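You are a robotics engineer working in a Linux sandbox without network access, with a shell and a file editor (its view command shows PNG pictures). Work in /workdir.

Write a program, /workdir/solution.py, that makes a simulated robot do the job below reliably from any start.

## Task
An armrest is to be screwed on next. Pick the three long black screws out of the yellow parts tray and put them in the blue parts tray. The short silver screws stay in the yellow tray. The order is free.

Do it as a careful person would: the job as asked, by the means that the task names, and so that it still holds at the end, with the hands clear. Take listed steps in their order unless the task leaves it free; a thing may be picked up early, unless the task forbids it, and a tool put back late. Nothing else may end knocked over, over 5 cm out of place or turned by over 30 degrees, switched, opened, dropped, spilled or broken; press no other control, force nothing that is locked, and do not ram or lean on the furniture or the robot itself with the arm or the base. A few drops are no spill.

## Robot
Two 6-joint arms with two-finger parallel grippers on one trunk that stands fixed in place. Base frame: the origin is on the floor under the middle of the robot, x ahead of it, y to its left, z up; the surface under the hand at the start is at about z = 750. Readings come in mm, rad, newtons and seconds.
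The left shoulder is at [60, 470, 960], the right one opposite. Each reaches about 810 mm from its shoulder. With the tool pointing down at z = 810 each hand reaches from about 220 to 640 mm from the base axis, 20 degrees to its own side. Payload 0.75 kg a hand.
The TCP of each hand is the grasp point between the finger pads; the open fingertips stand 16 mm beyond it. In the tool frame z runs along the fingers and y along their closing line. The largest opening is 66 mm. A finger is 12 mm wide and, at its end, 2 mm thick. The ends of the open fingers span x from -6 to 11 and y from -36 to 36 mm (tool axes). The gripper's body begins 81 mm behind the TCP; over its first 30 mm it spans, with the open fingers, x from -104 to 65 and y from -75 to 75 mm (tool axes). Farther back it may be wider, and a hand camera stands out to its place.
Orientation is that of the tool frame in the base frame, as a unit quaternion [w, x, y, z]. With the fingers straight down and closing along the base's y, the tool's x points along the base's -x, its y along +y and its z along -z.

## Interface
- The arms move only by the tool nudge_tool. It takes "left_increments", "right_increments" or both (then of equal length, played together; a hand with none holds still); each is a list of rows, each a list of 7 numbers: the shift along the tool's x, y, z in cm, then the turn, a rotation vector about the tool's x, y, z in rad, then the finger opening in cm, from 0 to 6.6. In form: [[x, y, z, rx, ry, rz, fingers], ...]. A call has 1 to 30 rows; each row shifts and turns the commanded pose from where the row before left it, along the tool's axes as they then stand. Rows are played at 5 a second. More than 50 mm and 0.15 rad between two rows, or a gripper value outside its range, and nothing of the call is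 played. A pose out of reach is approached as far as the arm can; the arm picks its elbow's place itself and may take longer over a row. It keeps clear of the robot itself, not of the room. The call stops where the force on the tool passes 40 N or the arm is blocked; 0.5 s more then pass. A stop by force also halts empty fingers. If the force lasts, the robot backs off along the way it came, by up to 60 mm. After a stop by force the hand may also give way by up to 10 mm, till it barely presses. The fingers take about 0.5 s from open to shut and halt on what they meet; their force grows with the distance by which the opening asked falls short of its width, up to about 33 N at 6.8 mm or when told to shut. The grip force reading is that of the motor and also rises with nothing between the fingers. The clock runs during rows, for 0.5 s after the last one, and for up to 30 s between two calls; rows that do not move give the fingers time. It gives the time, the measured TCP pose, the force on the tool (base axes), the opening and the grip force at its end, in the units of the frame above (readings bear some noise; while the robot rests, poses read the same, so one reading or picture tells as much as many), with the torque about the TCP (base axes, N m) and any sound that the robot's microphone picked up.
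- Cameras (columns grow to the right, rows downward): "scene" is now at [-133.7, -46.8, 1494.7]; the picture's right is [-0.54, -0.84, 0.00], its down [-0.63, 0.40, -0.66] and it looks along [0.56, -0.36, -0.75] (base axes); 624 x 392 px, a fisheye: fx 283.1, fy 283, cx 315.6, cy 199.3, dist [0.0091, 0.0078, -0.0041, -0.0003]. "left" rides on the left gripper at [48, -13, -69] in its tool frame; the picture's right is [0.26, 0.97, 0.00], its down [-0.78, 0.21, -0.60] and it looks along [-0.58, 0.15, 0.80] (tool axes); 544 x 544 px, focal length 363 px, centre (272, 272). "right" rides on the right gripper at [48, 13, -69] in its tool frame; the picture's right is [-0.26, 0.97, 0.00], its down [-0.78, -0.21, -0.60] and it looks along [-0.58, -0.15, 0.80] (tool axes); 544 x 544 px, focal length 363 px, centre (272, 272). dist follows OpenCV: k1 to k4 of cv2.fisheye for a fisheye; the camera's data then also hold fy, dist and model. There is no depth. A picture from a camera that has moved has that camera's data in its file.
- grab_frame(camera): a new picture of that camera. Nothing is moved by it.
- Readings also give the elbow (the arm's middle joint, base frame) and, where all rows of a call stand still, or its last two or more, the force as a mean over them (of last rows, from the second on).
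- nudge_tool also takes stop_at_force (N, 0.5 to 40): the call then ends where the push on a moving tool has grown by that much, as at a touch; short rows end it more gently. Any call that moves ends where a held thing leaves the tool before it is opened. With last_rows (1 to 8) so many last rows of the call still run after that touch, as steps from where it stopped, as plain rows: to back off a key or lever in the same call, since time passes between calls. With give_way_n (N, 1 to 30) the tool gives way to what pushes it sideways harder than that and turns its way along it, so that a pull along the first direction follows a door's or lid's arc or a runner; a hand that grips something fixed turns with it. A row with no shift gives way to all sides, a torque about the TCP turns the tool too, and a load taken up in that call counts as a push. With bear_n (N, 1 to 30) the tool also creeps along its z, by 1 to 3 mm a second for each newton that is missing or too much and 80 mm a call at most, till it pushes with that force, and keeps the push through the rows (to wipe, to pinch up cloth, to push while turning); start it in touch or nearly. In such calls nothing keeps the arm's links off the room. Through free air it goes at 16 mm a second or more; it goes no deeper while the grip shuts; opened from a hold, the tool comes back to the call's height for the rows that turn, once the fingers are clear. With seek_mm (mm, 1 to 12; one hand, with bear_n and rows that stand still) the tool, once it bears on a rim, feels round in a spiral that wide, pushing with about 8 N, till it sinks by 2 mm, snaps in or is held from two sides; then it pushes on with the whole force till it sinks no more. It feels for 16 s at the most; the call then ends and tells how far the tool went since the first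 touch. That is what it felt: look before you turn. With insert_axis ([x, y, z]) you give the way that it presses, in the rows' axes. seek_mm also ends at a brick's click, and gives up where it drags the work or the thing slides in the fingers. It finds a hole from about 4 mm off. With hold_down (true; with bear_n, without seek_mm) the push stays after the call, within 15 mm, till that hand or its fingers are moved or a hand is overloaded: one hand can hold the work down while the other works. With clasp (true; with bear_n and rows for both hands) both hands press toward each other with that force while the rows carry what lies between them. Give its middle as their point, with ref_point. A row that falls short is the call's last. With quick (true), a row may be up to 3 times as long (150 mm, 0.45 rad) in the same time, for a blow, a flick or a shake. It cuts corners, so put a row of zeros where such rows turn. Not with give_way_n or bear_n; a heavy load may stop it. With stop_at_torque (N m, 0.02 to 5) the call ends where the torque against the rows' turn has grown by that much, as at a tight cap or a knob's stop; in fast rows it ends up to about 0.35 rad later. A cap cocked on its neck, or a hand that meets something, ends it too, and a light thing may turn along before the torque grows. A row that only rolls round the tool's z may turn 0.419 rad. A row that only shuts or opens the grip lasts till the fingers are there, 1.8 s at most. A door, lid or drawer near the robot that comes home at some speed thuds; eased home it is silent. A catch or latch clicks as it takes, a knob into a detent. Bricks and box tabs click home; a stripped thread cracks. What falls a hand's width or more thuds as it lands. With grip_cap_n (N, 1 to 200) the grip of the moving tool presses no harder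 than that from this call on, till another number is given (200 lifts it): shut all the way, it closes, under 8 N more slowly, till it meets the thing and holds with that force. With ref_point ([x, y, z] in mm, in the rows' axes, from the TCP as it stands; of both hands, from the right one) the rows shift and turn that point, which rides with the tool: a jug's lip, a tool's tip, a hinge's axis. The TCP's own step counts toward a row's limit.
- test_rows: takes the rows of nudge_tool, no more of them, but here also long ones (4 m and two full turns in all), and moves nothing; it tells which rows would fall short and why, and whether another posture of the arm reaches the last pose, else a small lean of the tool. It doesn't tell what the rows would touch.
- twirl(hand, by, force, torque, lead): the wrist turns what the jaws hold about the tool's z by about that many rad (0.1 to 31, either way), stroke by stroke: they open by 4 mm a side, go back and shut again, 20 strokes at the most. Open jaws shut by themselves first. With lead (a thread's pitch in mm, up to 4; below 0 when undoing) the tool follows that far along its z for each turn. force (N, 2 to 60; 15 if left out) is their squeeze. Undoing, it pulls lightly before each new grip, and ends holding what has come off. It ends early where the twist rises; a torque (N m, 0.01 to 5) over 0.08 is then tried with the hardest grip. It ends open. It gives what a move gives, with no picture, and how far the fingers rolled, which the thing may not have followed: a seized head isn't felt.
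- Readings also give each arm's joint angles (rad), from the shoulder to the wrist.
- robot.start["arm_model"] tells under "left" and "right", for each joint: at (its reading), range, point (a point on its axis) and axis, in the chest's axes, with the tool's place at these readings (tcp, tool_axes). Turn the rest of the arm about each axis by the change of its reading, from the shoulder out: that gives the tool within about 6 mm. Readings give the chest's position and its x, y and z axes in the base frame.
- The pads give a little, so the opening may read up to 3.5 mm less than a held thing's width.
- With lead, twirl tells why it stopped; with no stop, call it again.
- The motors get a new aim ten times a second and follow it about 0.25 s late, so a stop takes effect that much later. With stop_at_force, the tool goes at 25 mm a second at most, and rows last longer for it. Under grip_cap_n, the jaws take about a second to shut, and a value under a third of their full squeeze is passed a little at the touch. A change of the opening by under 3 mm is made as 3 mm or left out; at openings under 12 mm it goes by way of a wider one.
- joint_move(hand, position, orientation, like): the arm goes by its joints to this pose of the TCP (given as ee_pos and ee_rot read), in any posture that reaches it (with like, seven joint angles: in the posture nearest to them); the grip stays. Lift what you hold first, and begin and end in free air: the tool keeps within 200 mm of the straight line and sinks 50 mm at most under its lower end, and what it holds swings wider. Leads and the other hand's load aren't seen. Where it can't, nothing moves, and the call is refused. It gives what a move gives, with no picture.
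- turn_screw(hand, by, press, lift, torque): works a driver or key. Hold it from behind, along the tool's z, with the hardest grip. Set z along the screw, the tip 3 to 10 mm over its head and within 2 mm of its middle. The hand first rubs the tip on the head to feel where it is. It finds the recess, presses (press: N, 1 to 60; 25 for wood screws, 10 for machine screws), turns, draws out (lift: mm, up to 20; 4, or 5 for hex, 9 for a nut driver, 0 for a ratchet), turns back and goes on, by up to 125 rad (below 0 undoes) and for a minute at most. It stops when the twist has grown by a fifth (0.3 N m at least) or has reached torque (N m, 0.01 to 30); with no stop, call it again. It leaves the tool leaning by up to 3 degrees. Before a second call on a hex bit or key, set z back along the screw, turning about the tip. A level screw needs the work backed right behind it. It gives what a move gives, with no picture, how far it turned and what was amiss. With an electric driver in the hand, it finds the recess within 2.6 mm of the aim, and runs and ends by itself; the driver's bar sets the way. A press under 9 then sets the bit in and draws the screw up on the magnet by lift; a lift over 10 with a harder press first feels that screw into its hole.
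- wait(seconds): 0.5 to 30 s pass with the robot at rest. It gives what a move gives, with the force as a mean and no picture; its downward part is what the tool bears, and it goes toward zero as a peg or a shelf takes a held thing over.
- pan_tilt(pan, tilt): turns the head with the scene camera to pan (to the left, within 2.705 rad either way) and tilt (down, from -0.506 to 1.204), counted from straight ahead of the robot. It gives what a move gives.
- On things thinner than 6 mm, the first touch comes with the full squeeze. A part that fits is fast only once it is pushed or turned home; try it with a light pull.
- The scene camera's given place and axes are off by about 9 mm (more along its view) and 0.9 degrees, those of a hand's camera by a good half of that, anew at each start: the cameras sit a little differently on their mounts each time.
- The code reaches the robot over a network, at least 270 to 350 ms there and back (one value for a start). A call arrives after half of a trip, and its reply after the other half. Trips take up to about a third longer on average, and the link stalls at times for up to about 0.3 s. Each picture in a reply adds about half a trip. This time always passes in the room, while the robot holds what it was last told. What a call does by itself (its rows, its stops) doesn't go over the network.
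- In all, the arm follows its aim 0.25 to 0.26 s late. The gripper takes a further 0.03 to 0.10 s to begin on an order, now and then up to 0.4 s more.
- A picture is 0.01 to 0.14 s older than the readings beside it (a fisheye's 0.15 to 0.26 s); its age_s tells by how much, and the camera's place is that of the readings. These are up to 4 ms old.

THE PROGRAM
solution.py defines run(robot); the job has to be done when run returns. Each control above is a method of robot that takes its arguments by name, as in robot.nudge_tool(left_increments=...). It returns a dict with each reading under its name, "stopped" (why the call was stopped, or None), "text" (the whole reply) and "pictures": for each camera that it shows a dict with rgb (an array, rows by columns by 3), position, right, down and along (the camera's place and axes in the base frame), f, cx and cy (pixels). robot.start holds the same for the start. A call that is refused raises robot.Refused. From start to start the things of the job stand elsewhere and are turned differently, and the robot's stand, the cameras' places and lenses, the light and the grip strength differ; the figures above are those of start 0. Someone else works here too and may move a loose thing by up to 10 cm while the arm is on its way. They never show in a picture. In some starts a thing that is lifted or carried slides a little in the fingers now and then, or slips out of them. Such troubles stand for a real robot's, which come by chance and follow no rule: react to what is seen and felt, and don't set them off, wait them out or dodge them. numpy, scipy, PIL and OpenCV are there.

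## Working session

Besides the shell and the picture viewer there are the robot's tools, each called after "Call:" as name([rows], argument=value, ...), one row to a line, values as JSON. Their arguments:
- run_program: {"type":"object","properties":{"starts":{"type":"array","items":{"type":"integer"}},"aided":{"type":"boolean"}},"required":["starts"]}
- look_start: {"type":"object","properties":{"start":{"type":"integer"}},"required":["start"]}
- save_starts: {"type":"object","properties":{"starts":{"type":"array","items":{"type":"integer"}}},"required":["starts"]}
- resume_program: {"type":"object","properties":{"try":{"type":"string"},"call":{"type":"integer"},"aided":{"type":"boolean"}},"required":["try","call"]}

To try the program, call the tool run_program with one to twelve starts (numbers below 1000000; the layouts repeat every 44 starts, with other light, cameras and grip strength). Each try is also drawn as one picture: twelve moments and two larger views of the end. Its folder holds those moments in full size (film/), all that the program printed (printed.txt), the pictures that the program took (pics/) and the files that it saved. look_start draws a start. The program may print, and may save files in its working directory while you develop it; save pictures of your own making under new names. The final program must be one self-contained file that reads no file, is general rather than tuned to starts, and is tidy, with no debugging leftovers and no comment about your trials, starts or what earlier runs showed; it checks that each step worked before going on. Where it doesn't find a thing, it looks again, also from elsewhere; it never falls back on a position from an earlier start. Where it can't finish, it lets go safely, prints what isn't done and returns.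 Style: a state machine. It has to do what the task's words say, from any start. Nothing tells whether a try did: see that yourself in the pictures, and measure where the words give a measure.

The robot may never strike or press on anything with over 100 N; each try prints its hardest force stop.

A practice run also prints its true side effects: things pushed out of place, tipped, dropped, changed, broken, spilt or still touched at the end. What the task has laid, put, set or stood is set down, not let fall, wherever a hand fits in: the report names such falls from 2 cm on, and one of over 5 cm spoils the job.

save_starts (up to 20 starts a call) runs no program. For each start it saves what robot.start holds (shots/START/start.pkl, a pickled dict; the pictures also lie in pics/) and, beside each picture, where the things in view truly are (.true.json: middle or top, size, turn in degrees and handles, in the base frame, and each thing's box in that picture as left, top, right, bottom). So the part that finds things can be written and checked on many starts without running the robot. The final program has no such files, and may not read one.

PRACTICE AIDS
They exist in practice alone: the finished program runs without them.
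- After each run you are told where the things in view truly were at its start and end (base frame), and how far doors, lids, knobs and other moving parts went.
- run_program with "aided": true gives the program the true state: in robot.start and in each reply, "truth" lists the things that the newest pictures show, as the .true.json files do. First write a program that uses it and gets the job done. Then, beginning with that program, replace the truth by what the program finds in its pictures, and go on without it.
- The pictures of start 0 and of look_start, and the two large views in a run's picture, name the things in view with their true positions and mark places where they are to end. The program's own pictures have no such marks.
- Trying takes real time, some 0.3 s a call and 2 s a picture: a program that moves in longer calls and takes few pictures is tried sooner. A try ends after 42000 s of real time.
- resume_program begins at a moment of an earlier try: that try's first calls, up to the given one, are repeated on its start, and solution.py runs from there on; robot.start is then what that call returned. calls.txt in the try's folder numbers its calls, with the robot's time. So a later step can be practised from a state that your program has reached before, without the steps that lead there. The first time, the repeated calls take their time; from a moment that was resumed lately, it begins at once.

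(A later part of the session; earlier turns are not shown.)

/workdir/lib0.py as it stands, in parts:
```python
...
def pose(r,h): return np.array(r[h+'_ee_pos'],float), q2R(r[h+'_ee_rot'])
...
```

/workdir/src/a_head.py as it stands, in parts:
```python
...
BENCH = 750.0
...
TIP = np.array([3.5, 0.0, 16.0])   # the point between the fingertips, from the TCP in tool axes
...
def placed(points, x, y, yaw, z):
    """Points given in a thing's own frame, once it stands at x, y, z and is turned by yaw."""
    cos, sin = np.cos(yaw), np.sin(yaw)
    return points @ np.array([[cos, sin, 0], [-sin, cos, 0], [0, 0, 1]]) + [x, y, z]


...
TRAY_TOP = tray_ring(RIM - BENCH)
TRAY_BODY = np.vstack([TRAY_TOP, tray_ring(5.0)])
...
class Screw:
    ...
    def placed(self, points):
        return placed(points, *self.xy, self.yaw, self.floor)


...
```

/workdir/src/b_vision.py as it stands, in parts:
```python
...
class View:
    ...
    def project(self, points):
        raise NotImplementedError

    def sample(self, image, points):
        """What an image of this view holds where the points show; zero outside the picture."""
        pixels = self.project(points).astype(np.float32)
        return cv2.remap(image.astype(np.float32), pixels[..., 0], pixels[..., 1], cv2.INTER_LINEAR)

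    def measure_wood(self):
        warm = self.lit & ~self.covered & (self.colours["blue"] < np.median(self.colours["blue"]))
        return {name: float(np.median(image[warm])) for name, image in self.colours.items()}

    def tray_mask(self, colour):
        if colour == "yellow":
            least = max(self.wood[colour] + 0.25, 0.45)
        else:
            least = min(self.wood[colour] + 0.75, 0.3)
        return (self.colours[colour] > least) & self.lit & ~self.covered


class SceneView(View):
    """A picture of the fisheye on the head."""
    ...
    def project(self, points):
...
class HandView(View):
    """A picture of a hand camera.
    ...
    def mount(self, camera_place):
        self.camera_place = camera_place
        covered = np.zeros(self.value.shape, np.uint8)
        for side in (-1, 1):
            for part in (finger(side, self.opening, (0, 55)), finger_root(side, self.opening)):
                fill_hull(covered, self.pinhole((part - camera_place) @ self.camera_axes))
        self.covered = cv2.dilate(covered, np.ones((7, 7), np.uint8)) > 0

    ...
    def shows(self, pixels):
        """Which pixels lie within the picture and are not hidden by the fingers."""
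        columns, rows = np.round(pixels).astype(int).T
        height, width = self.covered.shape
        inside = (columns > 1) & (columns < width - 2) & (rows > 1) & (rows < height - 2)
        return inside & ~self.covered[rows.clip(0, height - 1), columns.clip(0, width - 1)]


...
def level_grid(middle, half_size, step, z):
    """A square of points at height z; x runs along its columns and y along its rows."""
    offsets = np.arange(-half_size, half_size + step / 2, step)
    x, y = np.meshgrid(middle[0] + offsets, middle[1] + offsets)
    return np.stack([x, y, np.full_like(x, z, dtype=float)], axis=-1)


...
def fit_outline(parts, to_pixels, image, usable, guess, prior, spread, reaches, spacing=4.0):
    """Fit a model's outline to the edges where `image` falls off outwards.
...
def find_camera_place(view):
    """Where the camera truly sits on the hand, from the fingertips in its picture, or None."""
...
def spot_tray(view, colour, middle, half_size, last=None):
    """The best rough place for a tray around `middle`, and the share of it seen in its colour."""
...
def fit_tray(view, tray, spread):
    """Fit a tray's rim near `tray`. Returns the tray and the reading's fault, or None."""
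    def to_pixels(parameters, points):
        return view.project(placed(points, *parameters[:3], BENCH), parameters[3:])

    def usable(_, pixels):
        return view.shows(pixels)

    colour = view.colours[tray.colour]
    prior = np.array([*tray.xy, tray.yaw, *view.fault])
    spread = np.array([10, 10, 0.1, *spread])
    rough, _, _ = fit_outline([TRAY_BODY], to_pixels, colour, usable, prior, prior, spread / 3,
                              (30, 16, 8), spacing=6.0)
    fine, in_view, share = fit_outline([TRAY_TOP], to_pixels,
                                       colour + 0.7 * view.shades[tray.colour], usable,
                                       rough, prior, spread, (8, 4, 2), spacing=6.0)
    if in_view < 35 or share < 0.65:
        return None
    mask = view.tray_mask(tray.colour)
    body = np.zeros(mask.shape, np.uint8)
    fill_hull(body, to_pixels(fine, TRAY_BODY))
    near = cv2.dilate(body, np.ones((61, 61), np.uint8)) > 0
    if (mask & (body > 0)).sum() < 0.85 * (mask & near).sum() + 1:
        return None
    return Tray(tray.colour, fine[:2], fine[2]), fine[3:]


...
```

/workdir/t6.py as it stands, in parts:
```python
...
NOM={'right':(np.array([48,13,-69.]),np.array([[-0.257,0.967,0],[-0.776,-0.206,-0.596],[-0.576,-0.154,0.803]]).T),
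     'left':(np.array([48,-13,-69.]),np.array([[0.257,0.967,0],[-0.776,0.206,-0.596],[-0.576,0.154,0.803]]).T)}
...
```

View /workdir/a.png

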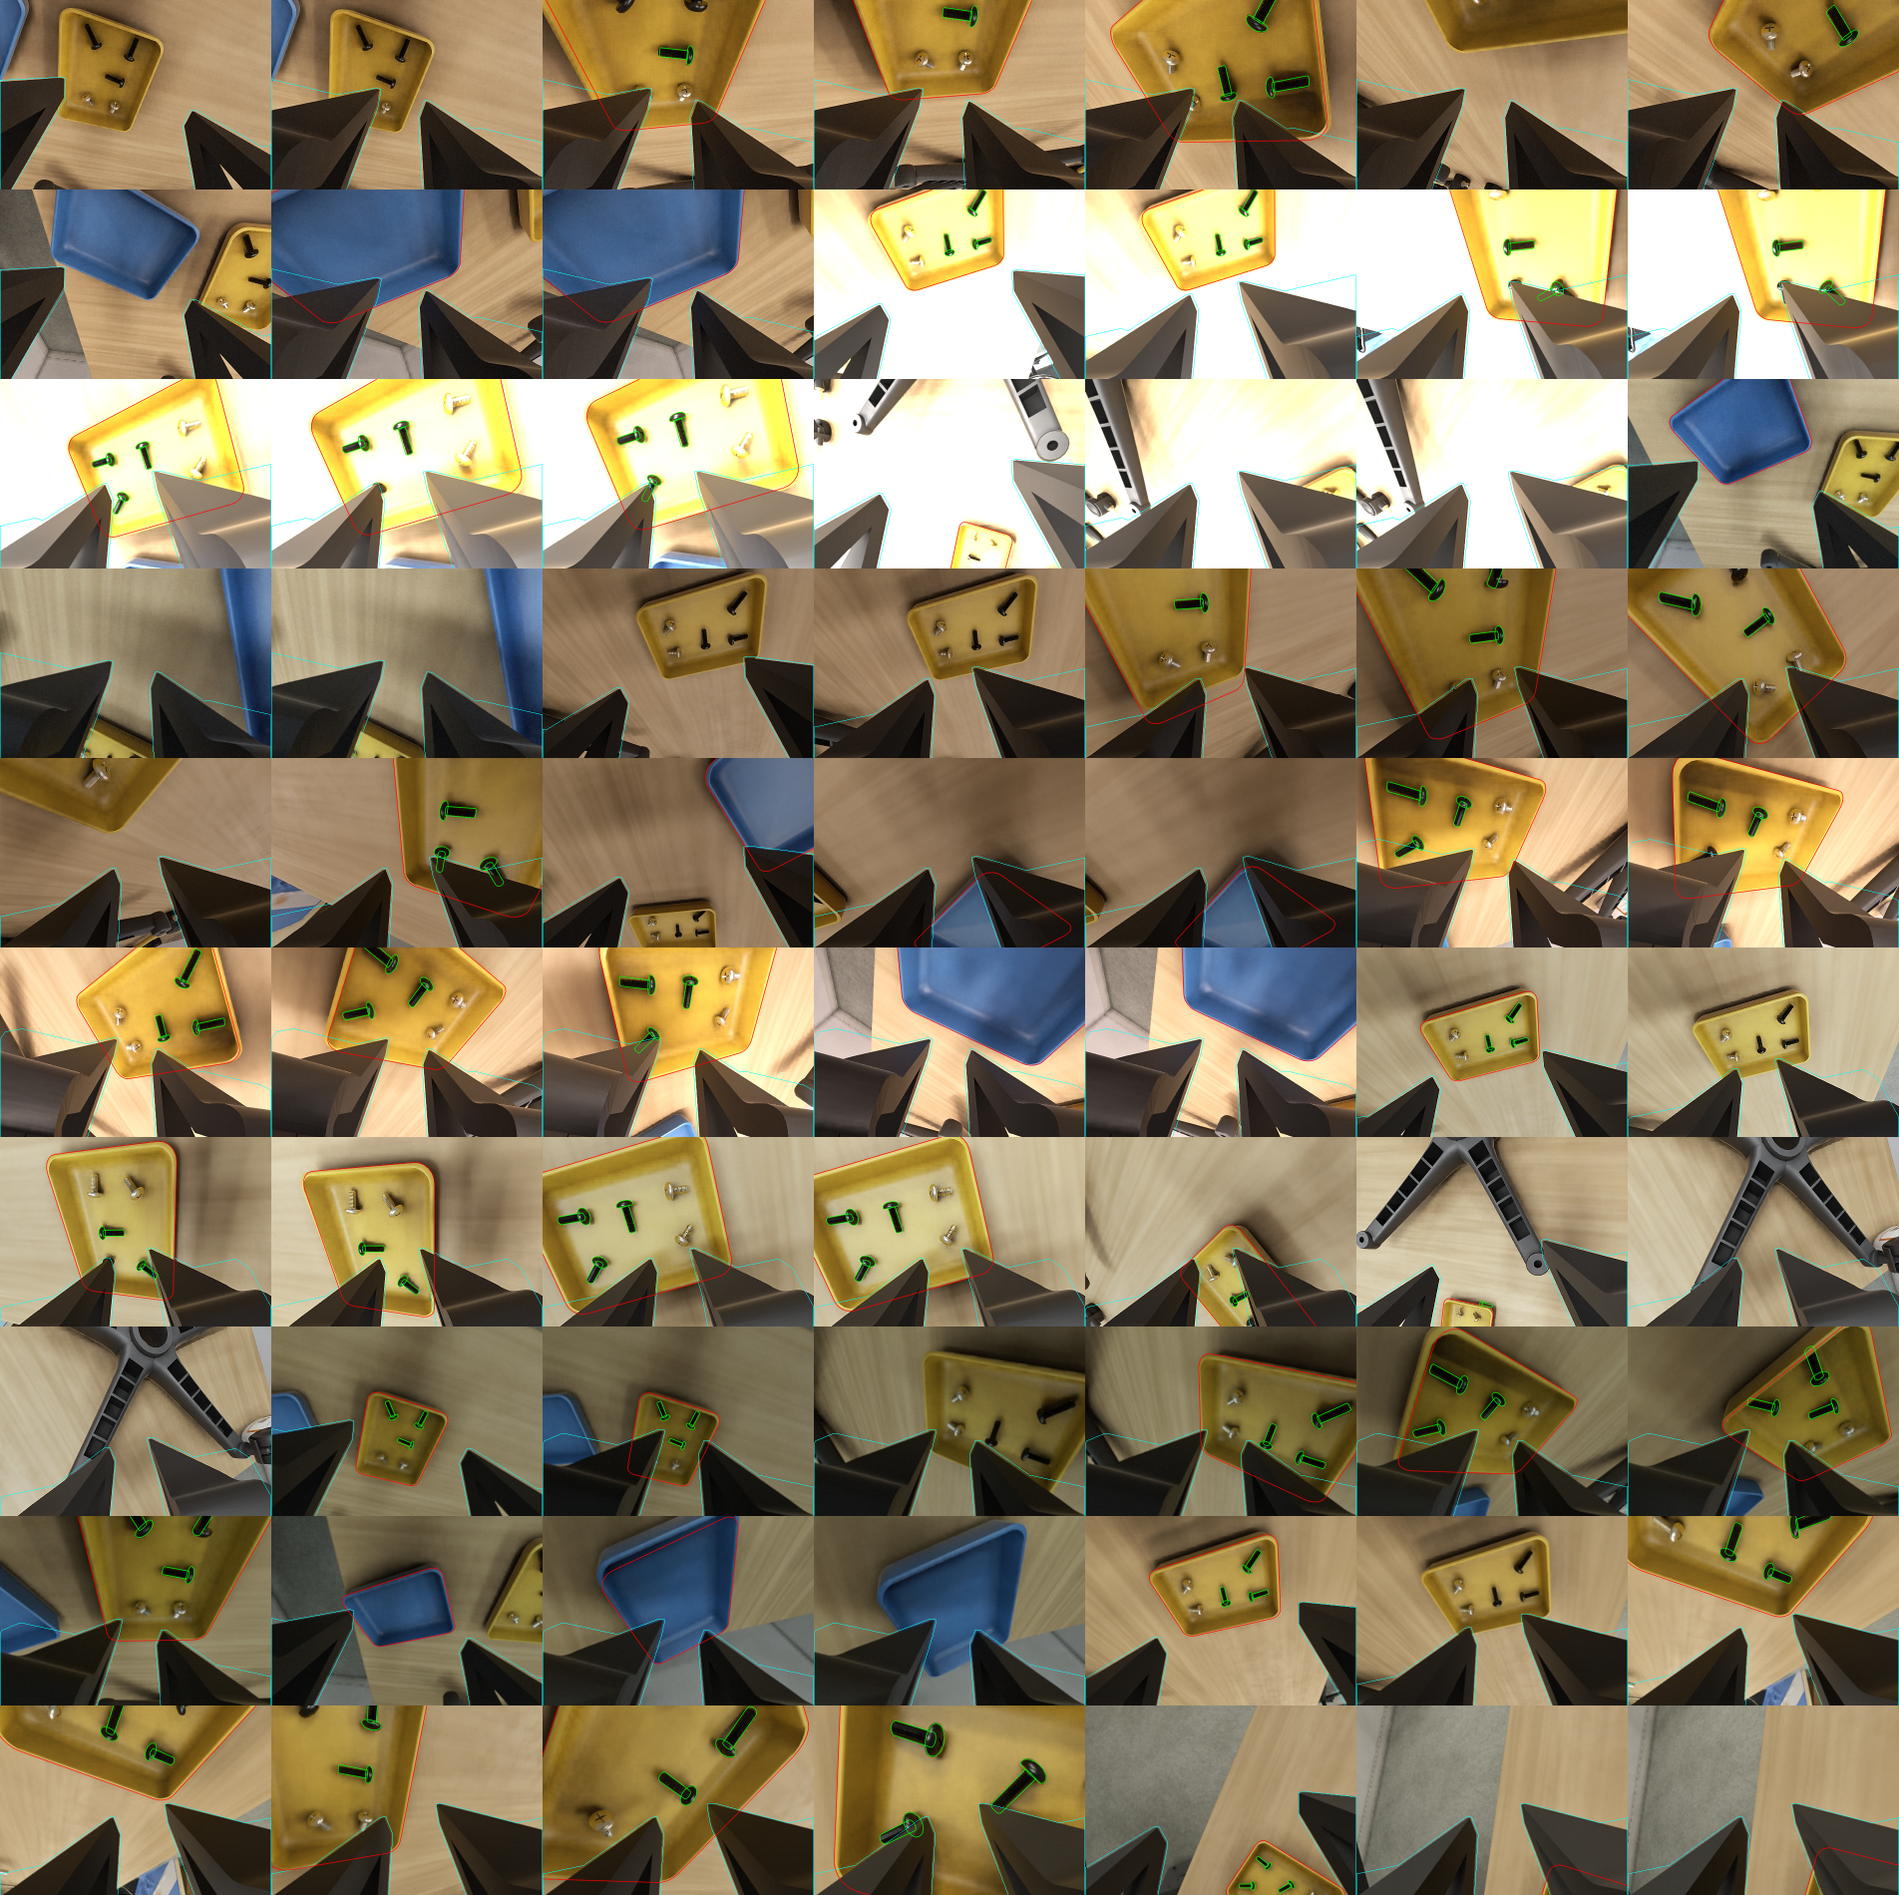

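```bash
cd /workdir && cat t6.py | head -40; cat runs/006_start1/printed.txt | head -20; cat shots/0/pics/*scene.true.json 2>/dev/null | head -80; ls shots/0 shots/0/pics
```

```text
from lib0 import *
import cv2,glob,json
from scipy.optimize import least_squares
from scipy.ndimage import map_coordinates
np.set_printoptions(linewidth=200,suppress=True,precision=3)
NOM={'right':(np.array([48,13,-69.]),np.array([[-0.257,0.967,0],[-0.776,-0.206,-0.596],[-0.576,-0.154,0.803]]).T),
     'left':(np.array([48,-13,-69.]),np.array([[0.257,0.967,0],[-0.776,0.206,-0.596],[-0.576,0.154,0.803]]).T)}
def verts(m,g,s,H=32):
    xn,xf,t,sn,sf,so,si,y0=m
    return np.array([[x+sx*h,s*(g/2+y0+y+sy*h),16-h] for h in(0,H) for x,sx in((xn,sn),(xf,-sf)) for y,sy in((0,si),(t,so))])
def proj(X,c,C): v=(X-c)@C; return v[:,:2]/v[:,2:]*363.1+271.5
def cam(x,h): return NOM[h][0]+x[:3],Rot.from_rotvec(x[3:6]).as_matrix()@Rot.from_matrix(NOM[h][1]).as_matrix()
def samples(m,g,c,C):
    out=[]
    for s in(-1,1):
        uv=proj(verts(m,g,s),c,C);hull=cv2.convexHull(uv.astype(np.float32),returnPoints=False)[:,0]
        for a,b in zip(hull,np.roll(hull,-1)):
            if a>=4 and b>=4: continue
            n=int(np.linalg.norm(uv[a]-uv[b])/4)
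            out+=[(s,a,b,(k+.5)/n) for k in range(n)]
    return np.array(out)
def pts(m,g,c,C,S):
    U={s:proj(verts(m,g,s),c,C) for s in(-1,1)}
    A=np.where(S[:,:1]<0,U[-1][S[:,1].astype(int)],U[1][S[:,1].astype(int)]);B=np.where(S[:,:1]<0,U[-1][S[:,2].astype(int)],U[1][S[:,2].astype(int)])
    d=B-A;n=np.c_[d[:,1],-d[:,0]]/np.linalg.norm(d,axis=1)[:,None]
    return A+d*S[:,3:],n
def edges(V,p,n,R):
    t=np.arange(-R,R+.01,.5);q=p[:,None]+n[:,None]*t[:,None]
    pr=map_coordinates(V,[q[...,1],q[...,0]],order=1,mode='nearest');gr=np.gradient(pr,axis=1)
    k=gr[:,1:-1].argmax(1)+1;i=np.arange(len(k));a,b,c=gr[i,k-1],gr[i,k],gr[i,k+1]
    off=t[k]+.5*np.clip(.5*(a-c)/np.minimum(a-2*b+c,-1e-6),-1,1)
    return p+n*off[:,None],b>3
def fit(groups,m0,freem,x0=None,Rs=(40,25,12,6,3,3)):
    # groups: list of (hand,[(rgb,g)])
    m=np.array(m0,float);X=np.zeros((len(groups),6)) if x0 is None else x0.copy()
    Vs=[[cv2.GaussianBlur(im.max(2).astype(np.float32),(0,0),.8) for im,g in G] for h,G in groups]
    for R in Rs:
        obs=[]
        for i,(h,G) in enumerate(groups):
            c,C=cam(X[i],h)
right t 111.9 cmd [ 376.  -125.2  914.1] err [236.7  10.7  65.5] rot err [-28.79 -23.55 102.59] F [-16.6, -13.7, -5.2] g 65.8 0.0 stopped in row 2 (right hand): the force on the tool passed its limit at 40 N (the readings are from after the stop); the commanded pose is now the measured one []
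{"time_s": 0.0, "things": [{"name": "long screw", "centre": [505.0, -29.0, 759.0], "size": [13.0, 13.0, 24.0], "yaw": -108.0, "tilt": 80, "foot_top_z": [749.0, 769.0]}, {"name": "parts tray", "centre": [291.0, -167.0, 763.0], "size": [130.0, 100.0, 26.0], "yaw": -149.0, "tilt": 0, "foot_top_z": [750.0, 776.0], "box": [247, 232, 299, 276]}, {"name": "parts tray", "centre": [520.0, -74.0, 763.0], "size": [130.0, 100.0, 26.0], "yaw": -45.0, "tilt": 0, "foot_top_z": [750.0, 776.0], "box": [198, 198, 238, 235]}, {"name": "five-star base", "centre": [799.0, -417.0, 789.0], "size": [512.0, 535.0, 79.0], "yaw": -45.0, "tilt": 0, "foot_top_z": [750.0, 829.0], "box": [207, 109, 336, 180]}, {"name": "fifth twin wheel of the base", "centre": [674.0, -648.0, 863.0], "moves": "turns", "axis": [0.71, 0.71, 0.0], "pivot": [674.0, -648.0, 863.0], "now": -0.0, "shut_open": [0.0, 360.0], "box": [326, 111, 341, 123]}, {"name": "fifth swivel hood of the base", "centre": [669.0, -644.0, 845.0], "moves": "turns", "axis": [0.0, 0.0, 1.0], "pivot": [661.0, -636.0, 829.0], "now": -0.0, "shut_open": [0.0, 360.0], "box": [327, 113, 338, 128]}]}shots/0:
pics
start.pkl

shots/0/pics:
000_left.json
000_left.png
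000_left.true.json
000_right.json
000_right.png
000_right.true.json
000_scene.json
000_scene.png
000_scene.true.json
```

```bash
cd /workdir && cat > tv2.py <<'EOF'
import sys,pickle,time,json
exec(open('src/a_head.py').read()+open('src/b_vision.py').read())
from lib0 import pose
import t6
np.set_printoptions(linewidth=200,suppress=True,precision=2)
class A: pass
s=int(sys.argv[1]);h=sys.argv[2];idx=int(sys.argv[3])
st,log=pickle.load(open(f'runs/006_start{s}/log.pkl','rb'))
sv=SceneView(log[0][5]['pictures']['scene'])
T={c:spot_tray(sv,c,[520,0],420)[0] for c in('yellow','blue')}
a=A();a.camera_place=t6.NOM[h][0]-TIP;a.camera_axes=Rotation.from_matrix(t6.NOM[h][1]).as_matrix();a.fault=np.zeros(3);a.wood=None
n=0
for kind,hh,p,R,g,r in log:
    if kind=='move':last=r
    elif hh==h and h in r['pictures']:
        p,a.rot=pose(last,h);a.tip=p+a.rot@TIP;a.opening=last[h+'_grip_width']
        v=HandView(r['pictures'][h],a)
        if a.wood is None:
            a.camera_place=find_camera_place(v);v.mount(a.camera_place);a.wood=v.wood=v.measure_wood()
        if n==idx:break
        n+=1
c=min(T,key=lambda c:np.linalg.norm(T[c].xy-a.tip[:2]))
rough,share=spot_tray(v,c,T[c].xy,210,last=T[c]);print(T[c],rough,share,a.wood)
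tray=rough;view=v;spread=(.05,.05,10)
def to_pixels(parameters, points):
    return view.project(placed(points, *parameters[:3], BENCH), parameters[3:])
def usable(_, pixels): return view.shows(pixels)
colour = view.colours[tray.colour]
prior = np.array([*tray.xy, tray.yaw, *view.fault])
spread = np.array([10, 10, 0.1, *spread])
r1=fit_outline([TRAY_BODY], to_pixels, colour, usable, prior, prior, spread / 3,(30, 16, 8), spacing=6.0);print(r1)
img=colour + 0.7 * view.shades[tray.colour]
r2=fit_outline([TRAY_TOP], to_pixels,img, usable,r1[0], prior, spread, (8, 4, 2), spacing=6.0);print(r2)
ims=[]
for I in (v.picture['rgb'][...,::-1].copy(),colour,img,v.tray_mask(c).astype(np.float32)):
    if I.ndim==2: I=cv2.cvtColor(cv2.normalize(I,None,0,255,cv2.NORM_MINMAX).astype(np.uint8),cv2.COLOR_GRAY2BGR)
    I=cv2.resize(I,None,fx=2,fy=2)
    for x,col in((prior,(255,0,0)),(r1[0],(0,255,0)),(r2[0],(0,0,255))):
        cv2.polylines(I,[np.clip((to_pixels(x,TRAY_TOP)*2+.5)*8,-1e5,1e5).astype(np.int32)],True,col,1,cv2.LINE_AA,3)
    ims.append(I[:700])
cv2.imwrite('a.png',np.vstack([np.hstack(ims[:2]),np.hstack(ims[2:])]))
EOF
python tv2.py 1 left 0
```

```text
Tray(colour='yellow', xy=array([541.,   3.]), yaw=np.float64(-0.7853981633974483)) Tray(colour='yellow', xy=array([523.,  -9.]), yaw=np.float64(-0.7853981633974483)) 0.9309690594673157 {'yellow': 0.3111720085144043, 'blue': -0.5212159156799316}
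(array([530.67, -17.79,  -0.8 ,  -0.03,  -0.05,   0.15]), np.int64(108), 0.5925925925925926)
(array([532.97, -14.78,  -0.8 ,  -0.03,  -0.07,  -5.45]), np.int64(106), 0.6415094339622641)
```

View /workdir/a.png

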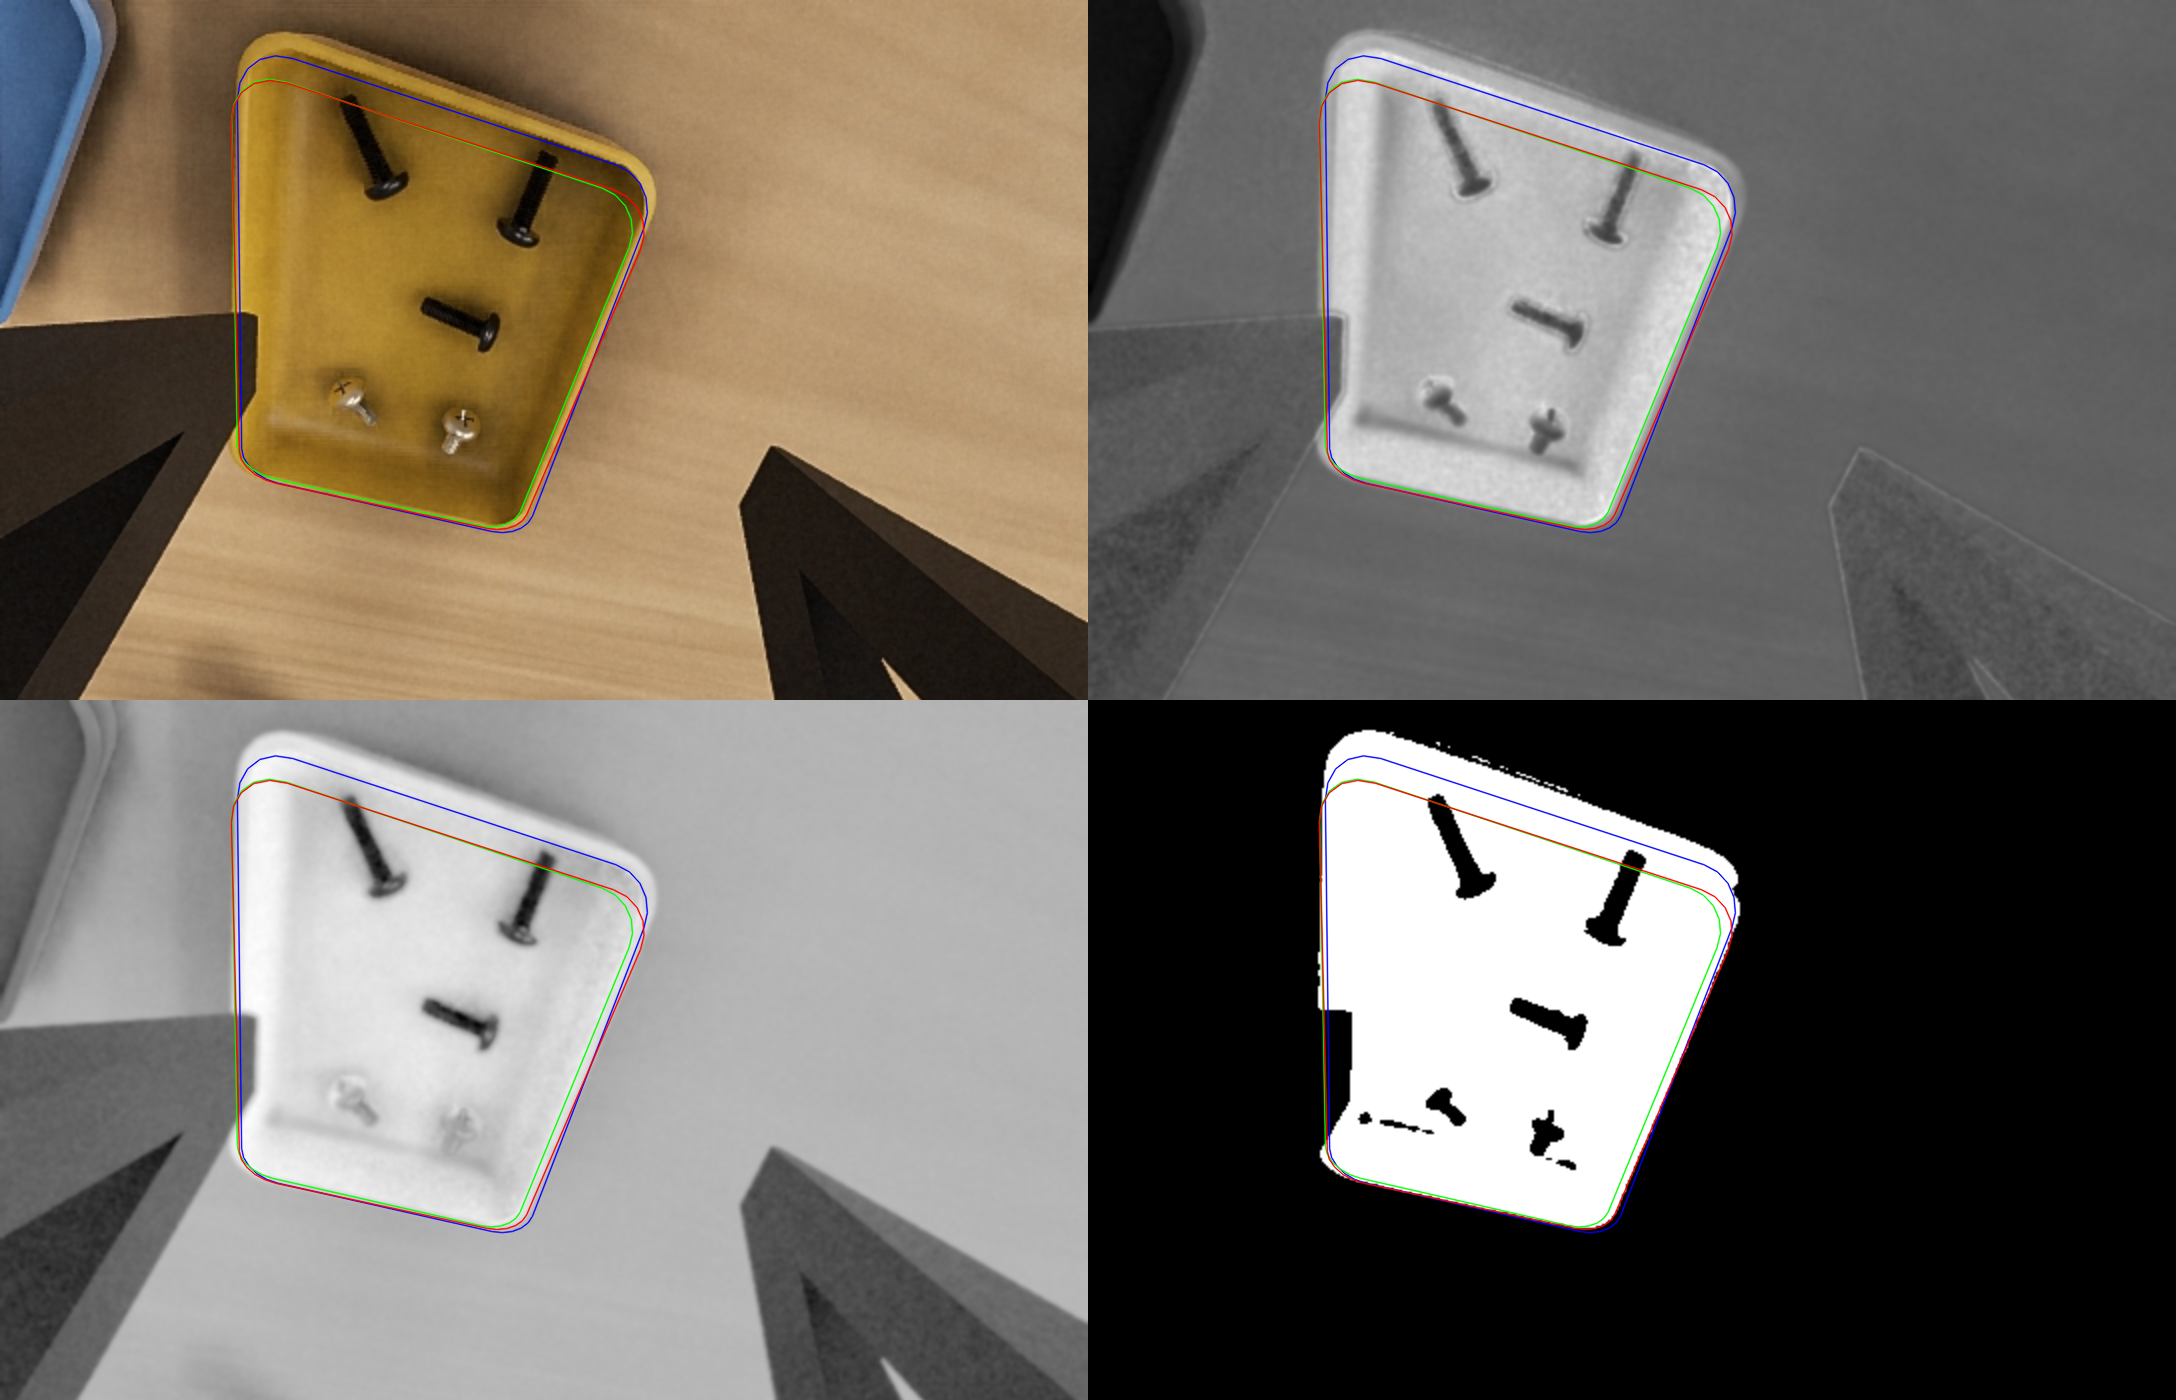

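```bash
cd /workdir && python - <<'EOF'
s=open('src/b_vision.py').read()
s=s.replace("""    rough, _, _ = fit_outline([TRAY_BODY], to_pixels, colour, usable, prior, prior, spread / 3,
                              (30, 16, 8), spacing=6.0)""","""    rough, _, _ = fit_outline([TRAY_TOP], to_pixels, colour, usable, prior, prior, spread,
                              (40, 26, 16, 10), spacing=6.0)""")
s=s.replace("spread = np.array([10, 10, 0.1, *spread])","spread = np.array([20, 20, 0.15, *spread])")
open('src/b_vision.py','w').write(s)
EOF
python tv.py 1 19 33 39 | cut -c1-230
```

```text
{'yellow': (Tray(colour='yellow', xy=array([541.,   3.]), yaw=np.float64(-0.7853981633974483)), 0.9625102877616882), 'blue': (Tray(colour='blue', xy=array([406., -81.]), yaw=np.float64(0.3490658503988659)), 0.9622988104820251)} 0.
[-1.9  5.   0.1] {'yellow': 0.3111720085144043, 'blue': -0.5212159156799316}
1 left yellow z887 [521.2  -1.2] -46.7 tilt [ 2.5 -1. ] dz -1.4 | [-42.4 -23.3] 42 s0.72 d9.0| [-43.6  22. ] 352 s1.00 d7.4| [-1.2  9.4] 86 s1.00 d7.0 0.6s
1 left yellow z886 [521.8  -1. ] -46.8 tilt [ 2.7 -1.3] dz -1.5 | [-43.  -22.5] 38 s0.69 d5.4| [-43.6  22. ] 351 s1.00 d8.3| [-1.1  9.5] 87 s1.00 d7.2 0.5s
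1 left yellow z811 [525.3   1.1] -45.9 tilt [ 1.4 -1.1] dz -2.7 | [-2.3  9.7] 88 s0.77 d0.9 0.6s
1 left yellow z833 [525.    0.7] -45.9 tilt [ 1.1 -1.4] dz -1.7 | [-2.4  9.8] 87 s0.66 d0.9 0.3s
1 left yellow z802 [527.5   4.1] -45.5 tilt [3.2 0.1] dz -4.6 | [-42.6 -23.5] 43 s0.74 d19.3| [-1.3  9.7] 87 s0.95 d0.7| [-44.   21.6] 354 s0.57 d4.4 0.7s
1 left yellow z827  0.2s
1 left yellow z829 [526.1   0.4] -46.0 tilt [ 1.7 -0.8] dz -3.0 | [-2.  10.1] 88 s0.59 d1.2 0.4s
1 left blue z882 [389.4 -83.2] 21.5 tilt [ 2.1 -1.4] dz -2.2 | [96.2 39.7] 292 s0.65 d7.8| [107.7  11.7] 294 s0.53 d1.3| [120.  -18.1] 294 s0.59 d3.4 0.3s
1 left blue z822 [394.3 -84.3] 21.9 tilt [ 0.9 -1.3] dz 2.1  0.1s
1 left blue z820 [393.7 -84.2] 22.1 tilt [ 0.9 -1.3] dz 1.8  0.1s
[-3.6 -0.2  5.4] {'yellow': 0.2910938262939453, 'blue': -0.3178517818450928}
1 right yellow z894 [517.6  -3.1] -46.5 tilt [0.7 3.1] dz 12.6 | [-44.8 -21.6] 42 s0.65 d0.8| [-2.6 11.6] 86 s0.93 d8.7| [-46.2  23.8] 354 s0.92 d6.3 0.5s
1 right yellow z894 [517.   -2.8] -46.6 tilt [0.8 3.1] dz 13.0 | [-44.8 -21.6] 42 s0.62 d0.2| [-2.5 11.6] 86 s0.90 d8.8| [-46.2  23.9] 354 s0.95 d6.1 0.4s
1 right yellow z829 [524.   -1.6] -45.7 tilt [-0.1  2.2] dz 9.1 | [-2.8 11.3] 87 s0.72 d0.3| [-49.2 -15.9] 355 s0.64 d8.2 0.5s
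1 right yellow z827 [525.   -1.3] -45.7 tilt [0.2 1.9] dz 7.7 | [-2.8 11.3] 87 s0.69 d0.6| [-48.  -19.4] 16 s0.95 d3.8 0.5s
1 right yellow z836 [524.5   1.4] -45.2 tilt [0.5 0.2] dz 10.3 | [-2.5 10.4] 85 s0.67 d4.9| [-46.  23.] 353 s0.98 d3.7| [-45.3 -23.4] 39 s1.00 d3.1 0.4s
1 right yellow z812 [525.9   1. ] -45.1 tilt [ 0.5 -0.5] dz 9.5 | [-2.5 10.4] 85 s0.60 d-0.2| [-45.9  23. ] 353 s0.96 d1.5 0.4s
1 right yellow z813 [529.   -4.3] -45.3 tilt [-2.5 -3.4] dz 9.4 | [-3.5 12.2] 86 s0.92 d12.2| [-46.3  23.7] 354 s0.87 d7.5| [-45.5 -21.9] 40 s0.97 d-1.2 0.5s
1 right yellow z985 [554.3   0.2] -44.8 tilt [-0.4 -5.7] dz 27.4  0.2s
1 right yellow z929  0.1s
1 right yellow z932  0.1s
{'yellow': (Tray(colour='yellow', xy=array([586., -30.]), yaw=np.float64(-0.7853981633974483)), 0.970649003982544), 'blue': (Tray(colour='blue', xy=array([ 427., -105.]), yaw=np.float64(1.3089969389957472)), 0.9877366423606873)} 0
[ 0.3  2.8 -1.6] {'yellow': 0.21312713623046875, 'blue': -0.30040502548217773}
19 left blue z894 [ 404.3 -101.3] 76.0 tilt [0.9 0.4] dz -0.6  0.2s
19 left blue z813  0.2s
19 left blue z808  0.2s
[ 2.3 -2.4  1.6] {'yellow': 0.28683018684387207, 'blue': -0.4908597469329834}
19 right yellow z895 [560. -32.] -50.4 tilt [-2.1 -1.5] dz 1.0 | [-43.4 -19.5] 41 s0.83 d8.3| [-2.  12.9] 87 s0.97 d5.4| [-44.6  25.2] 353 s0.92 d7.1 0.6s
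19 right yellow z894 [558.1 -33.4] -50.5 tilt [-3.1 -0.4] dz 1.9 | [-43.4 -20.1] 41 s0.80 d7.2| [-2.  11.8] 88 s0.95 d8.2| [-44.4  23.9] 353 s0.95 d7.5 0.5s
19 right yellow z827 [563.5 -27.3] -50.4 tilt [-3.  -2.2] dz 2.0 | [-2. 10.] 85 s0.70 d1.7 0.2s
19 right yellow z803 [562.8 -28.4] -50.7 tilt [-2.5 -2.1] dz 2.0 | [-43.1 -22.6] 39 s0.87 d10.8| [-39.9  22.5] 155 s0.66 d-10.5| [-1.4 10.2] 87 s0.78 d1.8 0.6s
19 right yellow z803 [564.7 -25.8] -49.9 tilt [-1.8 -3.8] dz 1.0 | [-43.5 -23. ] 40 s0.81 d3.4| [-1.9  9.9] 88 s0.85 d2.1 0.6s
19 right yellow z827  0.2s
19 right yellow z820 [559.8 -27.6] -49.9 tilt [-1.9 -3.9] dz 1.2 | [-2.1 10. ] 88 s0.64 d1.4| [-45.1  22.4] 352 s1.00 d-0.3| [-44.6 -22.2] 36 s0.88 d0.1 0.5s
19 right blue z878 [351.1 -52.4] 69.2 tilt [-1.1 -3.6] dz 0.9  0.2s
19 right blue z810 [350.6 -52.2] 69.1 tilt [-0.7 -3.1] dz 0.8  0.0s
19 right blue z807 [350.3 -53.5] 68.9 tilt [-0.6 -3. ] dz 0.4  0.0s
{'yellow': (Tray(colour='yellow', xy=array([550., -33.]), yaw=np.float64(-0.7853981633974483)), 0.9654968976974487), 'blue': (Tray(colour='blue', xy=array([ 385., -156.]), yaw=np.float64(1.0471975511965976)), 0.9348419308662415)} 
[  3.1   0.5 -10.8] {'yellow': 0.7960591316223145, 'blue': -1.0420920848846436}
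33 left yellow z826 [557.6 -26.6] -45.4 tilt [-1.4  1.7] dz 3.6 | [-44.   20.5] 355 s0.55 d2.1| [-1.5  8.6] 87 s0.98 d3.5| [-42.7 -24.4] 42 s1.00 d1.4 0.6s
33 left yellow z809 [557.3 -26.8] -45.6 tilt [-1.4  1.7] dz 3.3 | [-43.7  21.6] 350 s0.64 d2.1| [-1.4  8.7] 87 s0.97 d3.2 0.6s
33 left yellow z827 [559.5 -27.8] -45.1 tilt [-2.9  0.9] dz 4.3 | [-44.3 -23. ] 41 s0.60 d2.6| [-3.   9.9] 85 s0.80 d3.9| [-45.4  22.4] 351 s0.64 d4.3 0.5s
33 left yellow z819 [558.4 -25.1] -45.0 tilt [-1.3  1.9] dz 3.5 | [-43.5  22.1] 349 s0.61 d13.0| [-1.2  9.2] 87 s0.92 d3.1| [-42.7 -23.7] 40 s1.00 d4.4 0.6s
33 left yellow z812 [557.6 -26.9] -45.4 tilt [-1.8  2.1] dz 2.8 | [-43.8  22.1] 350 s0.57 d2.2| [-1.5  9.1] 87 s0.92 d3.5| [-42.7 -23.9] 41 s0.96 d2.3 0.5s
33 left blue z822 [ 389.3 -146.3] 60.6 tilt [-1.2  1.4] dz 4.2  0.1s
33 left blue z831 [ 389.4 -146.4] 61.0 tilt [-1.4  1.4] dz 4.4  0.1s
[11.6  5.  -5. ] {'yellow': 0.23517322540283203, 'blue': -0.3523688316345215}
33 right yellow z882 [554.2 -35.8] -49.5 tilt [-2.8  2.2] dz 5.9 | [-43.2 -19.3] 41 s0.75 d4.4| [-2.1 11.9] 87 s0.94 d8.8| [-44.4  23.8] 355 s0.92 d8.2 0.5s
33 right yellow z881 [554.  -35.1] -49.6 tilt [-2.5  2.3] dz 5.7 | [-43.3 -19.2] 41 s0.72 d4.1| [-2.1 12. ] 87 s0.94 d8.4| [-44.5  23.9] 355 s0.94 d8.3 0.5s
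33 right yellow z822 [562.7 -26.5] -49.2 tilt [-0.7 -1.1] dz 2.6 | [-2.4 10.2] 88 s0.96 d3.8| [-43.7 -23. ] 44 s0.83 d1.3 0.6s
33 right yellow z807 [564.2 -25.5] -49.1 tilt [ 0.5 -2.6] dz 1.9 | [-3.1 11.9] 89 s0.87 d1.4| [-44.3 -21.7] 40 s0.93 d4.0 0.8s
33 right yellow z800 [563.6 -24.3] -49.5 tilt [-0.  -0.7] dz 1.9 | [-2.4  9.6] 86 s0.91 d3.2| [-44.9  22. ] 353 s0.92 d3.8| [-43.8 -23.1] 40 s0.95 d2.8 0.6s
33 right yellow z807 [563.9 -24.1] -49.5 tilt [-0.1 -0.6] dz 1.7 | [-2.1  9.6] 87 s0.90 d3.7| [-44.9  22. ] 353 s0.94 d3.7| [-43.8 -23.1] 40 s0.95 d3.0 0.5s
33 right yellow z829 [567.6 -25.4] -49.4 tilt [-1.4 -1.5] dz 0.4 | [-2.4 11.5] 88 s0.90 d2.7 0.4s
33 right yellow z982 [578.8 -27.4] -48.9 tilt [-2.6 -1. ] dz 0.2 | [ 62.7 -30.1] 84 s0.60 d-0.3| [-3.7 10.8] 90 s0.92 d6.5| [-45.7  22.6] 352 s1.00 d6.4| [-44.8 -22.2] 42 s0.92 d6.2 0.4s
33 right yellow z966  0.2s
33 right yellow z976  0.1s
{'yellow': (Tray(colour='yellow', xy=array([511.,  24.]), yaw=np.float64(-0.7853981633974483)), 0.9381791949272156), 'blue': (Tray(colour='blue', xy=array([ 418., -120.]), yaw=np.float64(1.2217304763960306)), 0.9272478222846985)} 
[ 5.9 -2.8 -2.7] {'yellow': 0.2925448417663574, 'blue': -0.38297462463378906}
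39 left yellow z898 [530.4  10.6] -46.4 tilt [-1.7 -0.1] dz 0.2 | [-42.7 -22.3] 39 s0.70 d12.2| [-43.3  22.4] 351 s0.67 d8.9| [-0.1  9.4] 88 s0.70 d10.7 0.5s
39 left yellow z898 [530.4  10.6] -46.5 tilt [-1.7 -0. ] dz 0.6 | [-42.7 -22.3] 38 s0.75 d11.8| [-43.3  22.4] 351 s0.69 d7.6| [-1.7  9.3] 82 s0.70 d8.4 0.4s
39 left yellow z827 [532.7   9. ] -46.0 tilt [-2.8  0.7] dz 4.1 | [-43.1 -22.2] 42 s0.57 d3.9| [-2.4 10.8] 86 s0.92 d8.5| [-44.7  22.6] 356 s0.78 d7.3 0.8s
39 left yellow z829 [532.7   8.4] -45.9 tilt [-3.3  0.9] dz 4.1 | [-43.2 -22.1] 42 s0.59 d2.6| [-2.5 10.9] 85 s0.90 d9.5| [-44.8  22.4] 357 s0.71 d7.5 0.8s
39 left yellow z807 [530.8  10.5] -46.9 tilt [-0.9  0.2] dz 4.0 | [-42.9  20.5] 355 s0.67 d3.2| [-0.5  8.6] 86 s0.98 d5.1| [-41.8 -24.6] 41 s0.65 d6.1 0.9s
39 left yellow z802 [531.8   8.9] -47.1 tilt [-0.9 -0. ] dz 3.4 | [-43.2  21.7] 353 s0.79 d3.2| [-1.7  9.5] 85 s0.60 d5.4| [-42.7 -23. ] 38 s0.71 d12.8 0.9s
39 left yellow z820 [533.8   9.5] -46.4 tilt [-1.9 -0.1] dz 2.9 | [-44.2 -22.2] 37 s0.73 d13.0| [-40.1  21.5] 163 s0.71 d-12.8| [-2.7 10. ] 84 s0.63 d3.3 0.7s
39 left blue z892 [ 434.8 -135.3] 66.8 tilt [-1.8  0.3] dz 0.9  0.1s
39 left blue z822 [ 437.8 -131.2] 64.9 tilt [-0.8 -2.1] dz 1.9  0.2s
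39 left blue z805 [ 440.2 -131.9] 64.3 tilt [-0.9 -3.5] dz 3.3  0.1s
[-2.3 -4.7 11.9] {'yellow': 0.3113741874694824, 'blue': -0.46848630905151367}
39 right yellow z888 [523.6   3.8] -41.2 tilt [-1.8  3.9] dz 6.5 | [-42.8 -19.9] 41 s0.67 d8.5| [-1.6 11.4] 89 s0.95 d14.8| [-44.7  22.9] 358 s0.70 d12.9 0.6s
39 right yellow z888 [522.6   4.4] -41.4 tilt [-1.6  4.2] dz 6.9 | [-42.8 -19.8] 41 s0.65 d6.5| [-1.6 11.4] 89 s0.92 d14.9| [-44.8  23.2] 358 s0.78 d12.6 0.6s
39 right yellow z832 [528.7  12.1] -43.2 tilt [0.5 4.9] dz 6.1 | [-42.3 -23.2] 40 s0.78 d-1.4| [-0.9 10.3] 87 s0.87 d2.2| [-44.2  21.9] 355 s0.95 d2.7 0.6s
39 right yellow z833 [528.8  11.3] -43.2 tilt [0.6 4.9] dz 5.3 | [-0.6 10.3] 89 s0.85 d9.7| [-44.3  21.9] 355 s0.95 d2.1 0.4s
39 right yellow z830 [532.2   8.9] -41.9 tilt [1.5 2.3] dz 3.7 | [-44.6  21.2] 356 s0.73 d4.7| [-2.2  9.8] 85 s0.67 d3.1 0.6s
39 right yellow z784 [531.9   9.1] -41.7 tilt [1.7 2.1] dz 3.3 | [-44.9  22.1] 355 s0.83 d3.5| [-2.4 10.2] 86 s0.94 d1.6 0.7s
39 right yellow z755 [506.2   8.4] -51.2 tilt [1.7 1.9] dz 3.6 | [-44.5  22.1] 352 s0.85 d1.3| [3.4 6.8] 61 s0.84 d8.8| [-45.5 -23.7] 38 s0.94 d2.1 1.3s
39 right yellow z960 [508.    7.5] -52.8 tilt [1. 2.] dz 3.8 | [-44.8  21.4] 355 s0.71 d20.5| [2.8 7.1] 69 s0.72 d19.0| [-44.9 -23.9] 38 s0.80 d21.6 0.3s
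39 right yellow z913 [507.4   8.3] -52.4 tilt [1.8 2.9] dz 3.0 | [-45.1 -23.1] 38 s1.00 d17.8 0.2s
39 right yellow z875 [508.3   9.1] -52.1 tilt [2.1 2.7] dz 2.1 | [-45. -24.] 36 s1.00 d17.1 0.2s
```

```bash
cd /workdir && cat > tv3.py <<'EOF'
import sys,pickle,json
exec(open('src/a_head.py').read()+open('src/b_vision.py').read())
ims=[]
for s in (1,19,33,39):
    st,log=pickle.load(open(f'runs/006_start{s}/log.pkl','rb'))
    sv=SceneView(log[0][5]['pictures']['scene'])
    g=level_grid([500,0],480,2,750)
    top=np.stack([sv.sample(sv.picture['rgb'][...,c],g) for c in (2,1,0)],-1).astype(np.uint8)
    top=np.ascontiguousarray(top.transpose(1,0,2)[::-1,::-1])
    for y in(470,-470):cv2.circle(top,(int((480-y)/2),int((980-60)/2)),350,(0,0,255),1)
    ims.append(top)
cv2.imwrite('a.png',np.hstack(ims))
print(st['arm_model']['right'])
pic=st['pictures']['right'];print({k:v for k,v in pic.items() if k!='rgb'})
for s in range(44):
    T={}
    for c in('scene','left','right'):
        for t in json.load(open(f'shots/{s}/pics/000_{c}.true.json'))['things']:
            if t['name']=='parts tray':T['y' if t['yaw']==-45 else 'b']=(t['centre'][:2],t['yaw'])
    print(s,T.get('y'),T.get('b'),end=' | ' if s%2==0 else '\n')
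EOF
python tv3.py
```

```text
{'at': [0.77126, 0.38624, 0.0, 1.36991, 0.0, 1.40115, 0.76882], 'range': [[-3.05433, 3.05433], [-1.81514, 1.22173], [0.0, 0.0], [0.03491, 3.10669], [-3.05433, 3.05433], [-1.8326, 2.19911], [-3.05433, 3.05433]], 'point': [[60.0, -470.0, -48.0], [60.0, -470.0, 0.0], [60.0, -470.0, 0.0], [180.6, -352.8, 255.5], [321.5, -215.8, 218.6], [392.0, -147.3, 200.2], [390.8, -148.4, 95.5]], 'axis': [[0.0, 0.0, 1.0], [-0.697, 0.717, 0.0], [0.0, 0.0, 0.0], [-0.697, 0.717, 0.0], [0.7048, 0.6851, -0.1843], [-0.697, 0.717, 0.0001], [-0.0113, -0.0109, -0.9999]], 'slides': [False, False, False, False, False, False, False], 'tcp': [389.8, -149.4, 0.5], 'tool_axes': [[-0.9999, -0.0016, 0.0105], [-0.0017, 0.9999, -0.0108], [-0.0105, -0.0109, -0.9999]]}
{'position': array([ 342.2, -134. , 1029.5]), 'right': array([ 0.2534,  0.9672, -0.0125]), 'down': array([ 0.7829, -0.1975,  0.59  ]), 'along': array([ 0.5683, -0.1593, -0.8073]), 'f': 363.1, 'cx': 272.0, 'cy': 272.0, 'age_s': 0.101}
0 ([520.0, -74.0], -45.0) ([291.0, -167.0], -149.0) | 1 ([525.0, 2.0], -45.0) ([392.0, -81.0], -157.0)
2 ([573.0, -35.0], -45.0) ([460.0, -132.0], -153.0) | 3 ([608.0, 85.0], -45.0) ([426.0, -180.0], -119.0)
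4 ([508.0, -16.0], -45.0) ([409.0, -103.0], -25.0) | 5 ([588.0, -51.0], -45.0) ([409.0, -92.0], -66.0)
6 ([507.0, 30.0], -45.0) ([406.0, -57.0], 138.0) | 7 ([471.0, -52.0], -45.0) ([298.0, -87.0], 116.0)
8 ([557.0, 51.0], -45.0) ([479.0, -167.0], -1.0) | 9 None ([470.0, 146.0], 0.0)
10 None ([474.0, -14.0], -110.0) | 11 ([471.0, -52.0], -45.0) ([361.0, -137.0], 51.0)
12 ([601.0, 78.0], -45.0) ([474.0, -113.0], -96.0) | 13 ([489.0, 49.0], -45.0) ([431.0, -90.0], -144.0)
14 ([587.0, 64.0], -45.0) ([400.0, -184.0], -111.0) | 15 ([582.0, -45.0], -45.0) ([411.0, -107.0], 16.0)
16 ([475.0, -48.0], -45.0) ([286.0, -88.0], 177.0) | 17 ([562.0, 39.0], -45.0) ([418.0, -155.0], -158.0)
18 ([458.0, 79.0], -45.0) ([344.0, -103.0], -158.0) | 19 ([561.0, -23.0], -45.0) ([407.0, -97.0], 76.0)
20 ([534.0, 74.0], -45.0) ([416.0, -31.0], -92.0) | 21 ([573.0, 35.0], -45.0) ([487.0, -134.0], -151.0)
22 ([599.0, -62.0], -45.0) ([354.0, -103.0], 5.0) | 23 ([675.0, 151.0], -45.0) ([469.0, -98.0], -113.0)
24 ([488.0, -21.0], -45.0) ([352.0, -160.0], -131.0) | 25 ([476.0, -47.0], -45.0) ([330.0, -86.0], 115.0)
26 ([639.0, 116.0], -45.0) ([410.0, 48.0], 63.0) | 27 ([594.0, 71.0], -45.0) ([380.0, -12.0], 137.0)
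28 ([572.0, -105.0], -45.0) ([431.0, -194.0], 53.0) | 29 ([597.0, 74.0], -45.0) ([512.0, -55.0], -177.0)
30 ([458.0, 9.0], -45.0) ([378.0, -105.0], 43.0) | 31 ([496.0, -28.0], -45.0) ([394.0, -166.0], -80.0)
32 None ([482.0, 80.0], 0.0) | 33 ([560.0, -23.0], -45.0) ([391.0, -142.0], 61.0)
34 ([559.0, -22.0], -45.0) ([410.0, -140.0], -133.0) | 35 ([482.0, -42.0], -45.0) ([300.0, -96.0], 12.0)
36 ([489.0, 48.0], -45.0) ([297.0, -102.0], 5.0) | 37 ([613.0, 90.0], -45.0) ([391.0, -2.0], 164.0)
38 ([473.0, 64.0], -45.0) ([332.0, -70.0], -156.0) | 39 ([532.0, 9.0], -45.0) ([436.0, -137.0], -112.0)
40 ([600.0, -62.0], -45.0) ([465.0, -230.0], 178.0) | 41 ([564.0, -30.0], -45.0) ([373.0, -169.0], 167.0)
42 ([585.0, -47.0], -45.0) ([460.0, -124.0], 150.0) | 43 ([527.0, 11.0], -45.0) ([390.0, -86.0], -66.0)
```

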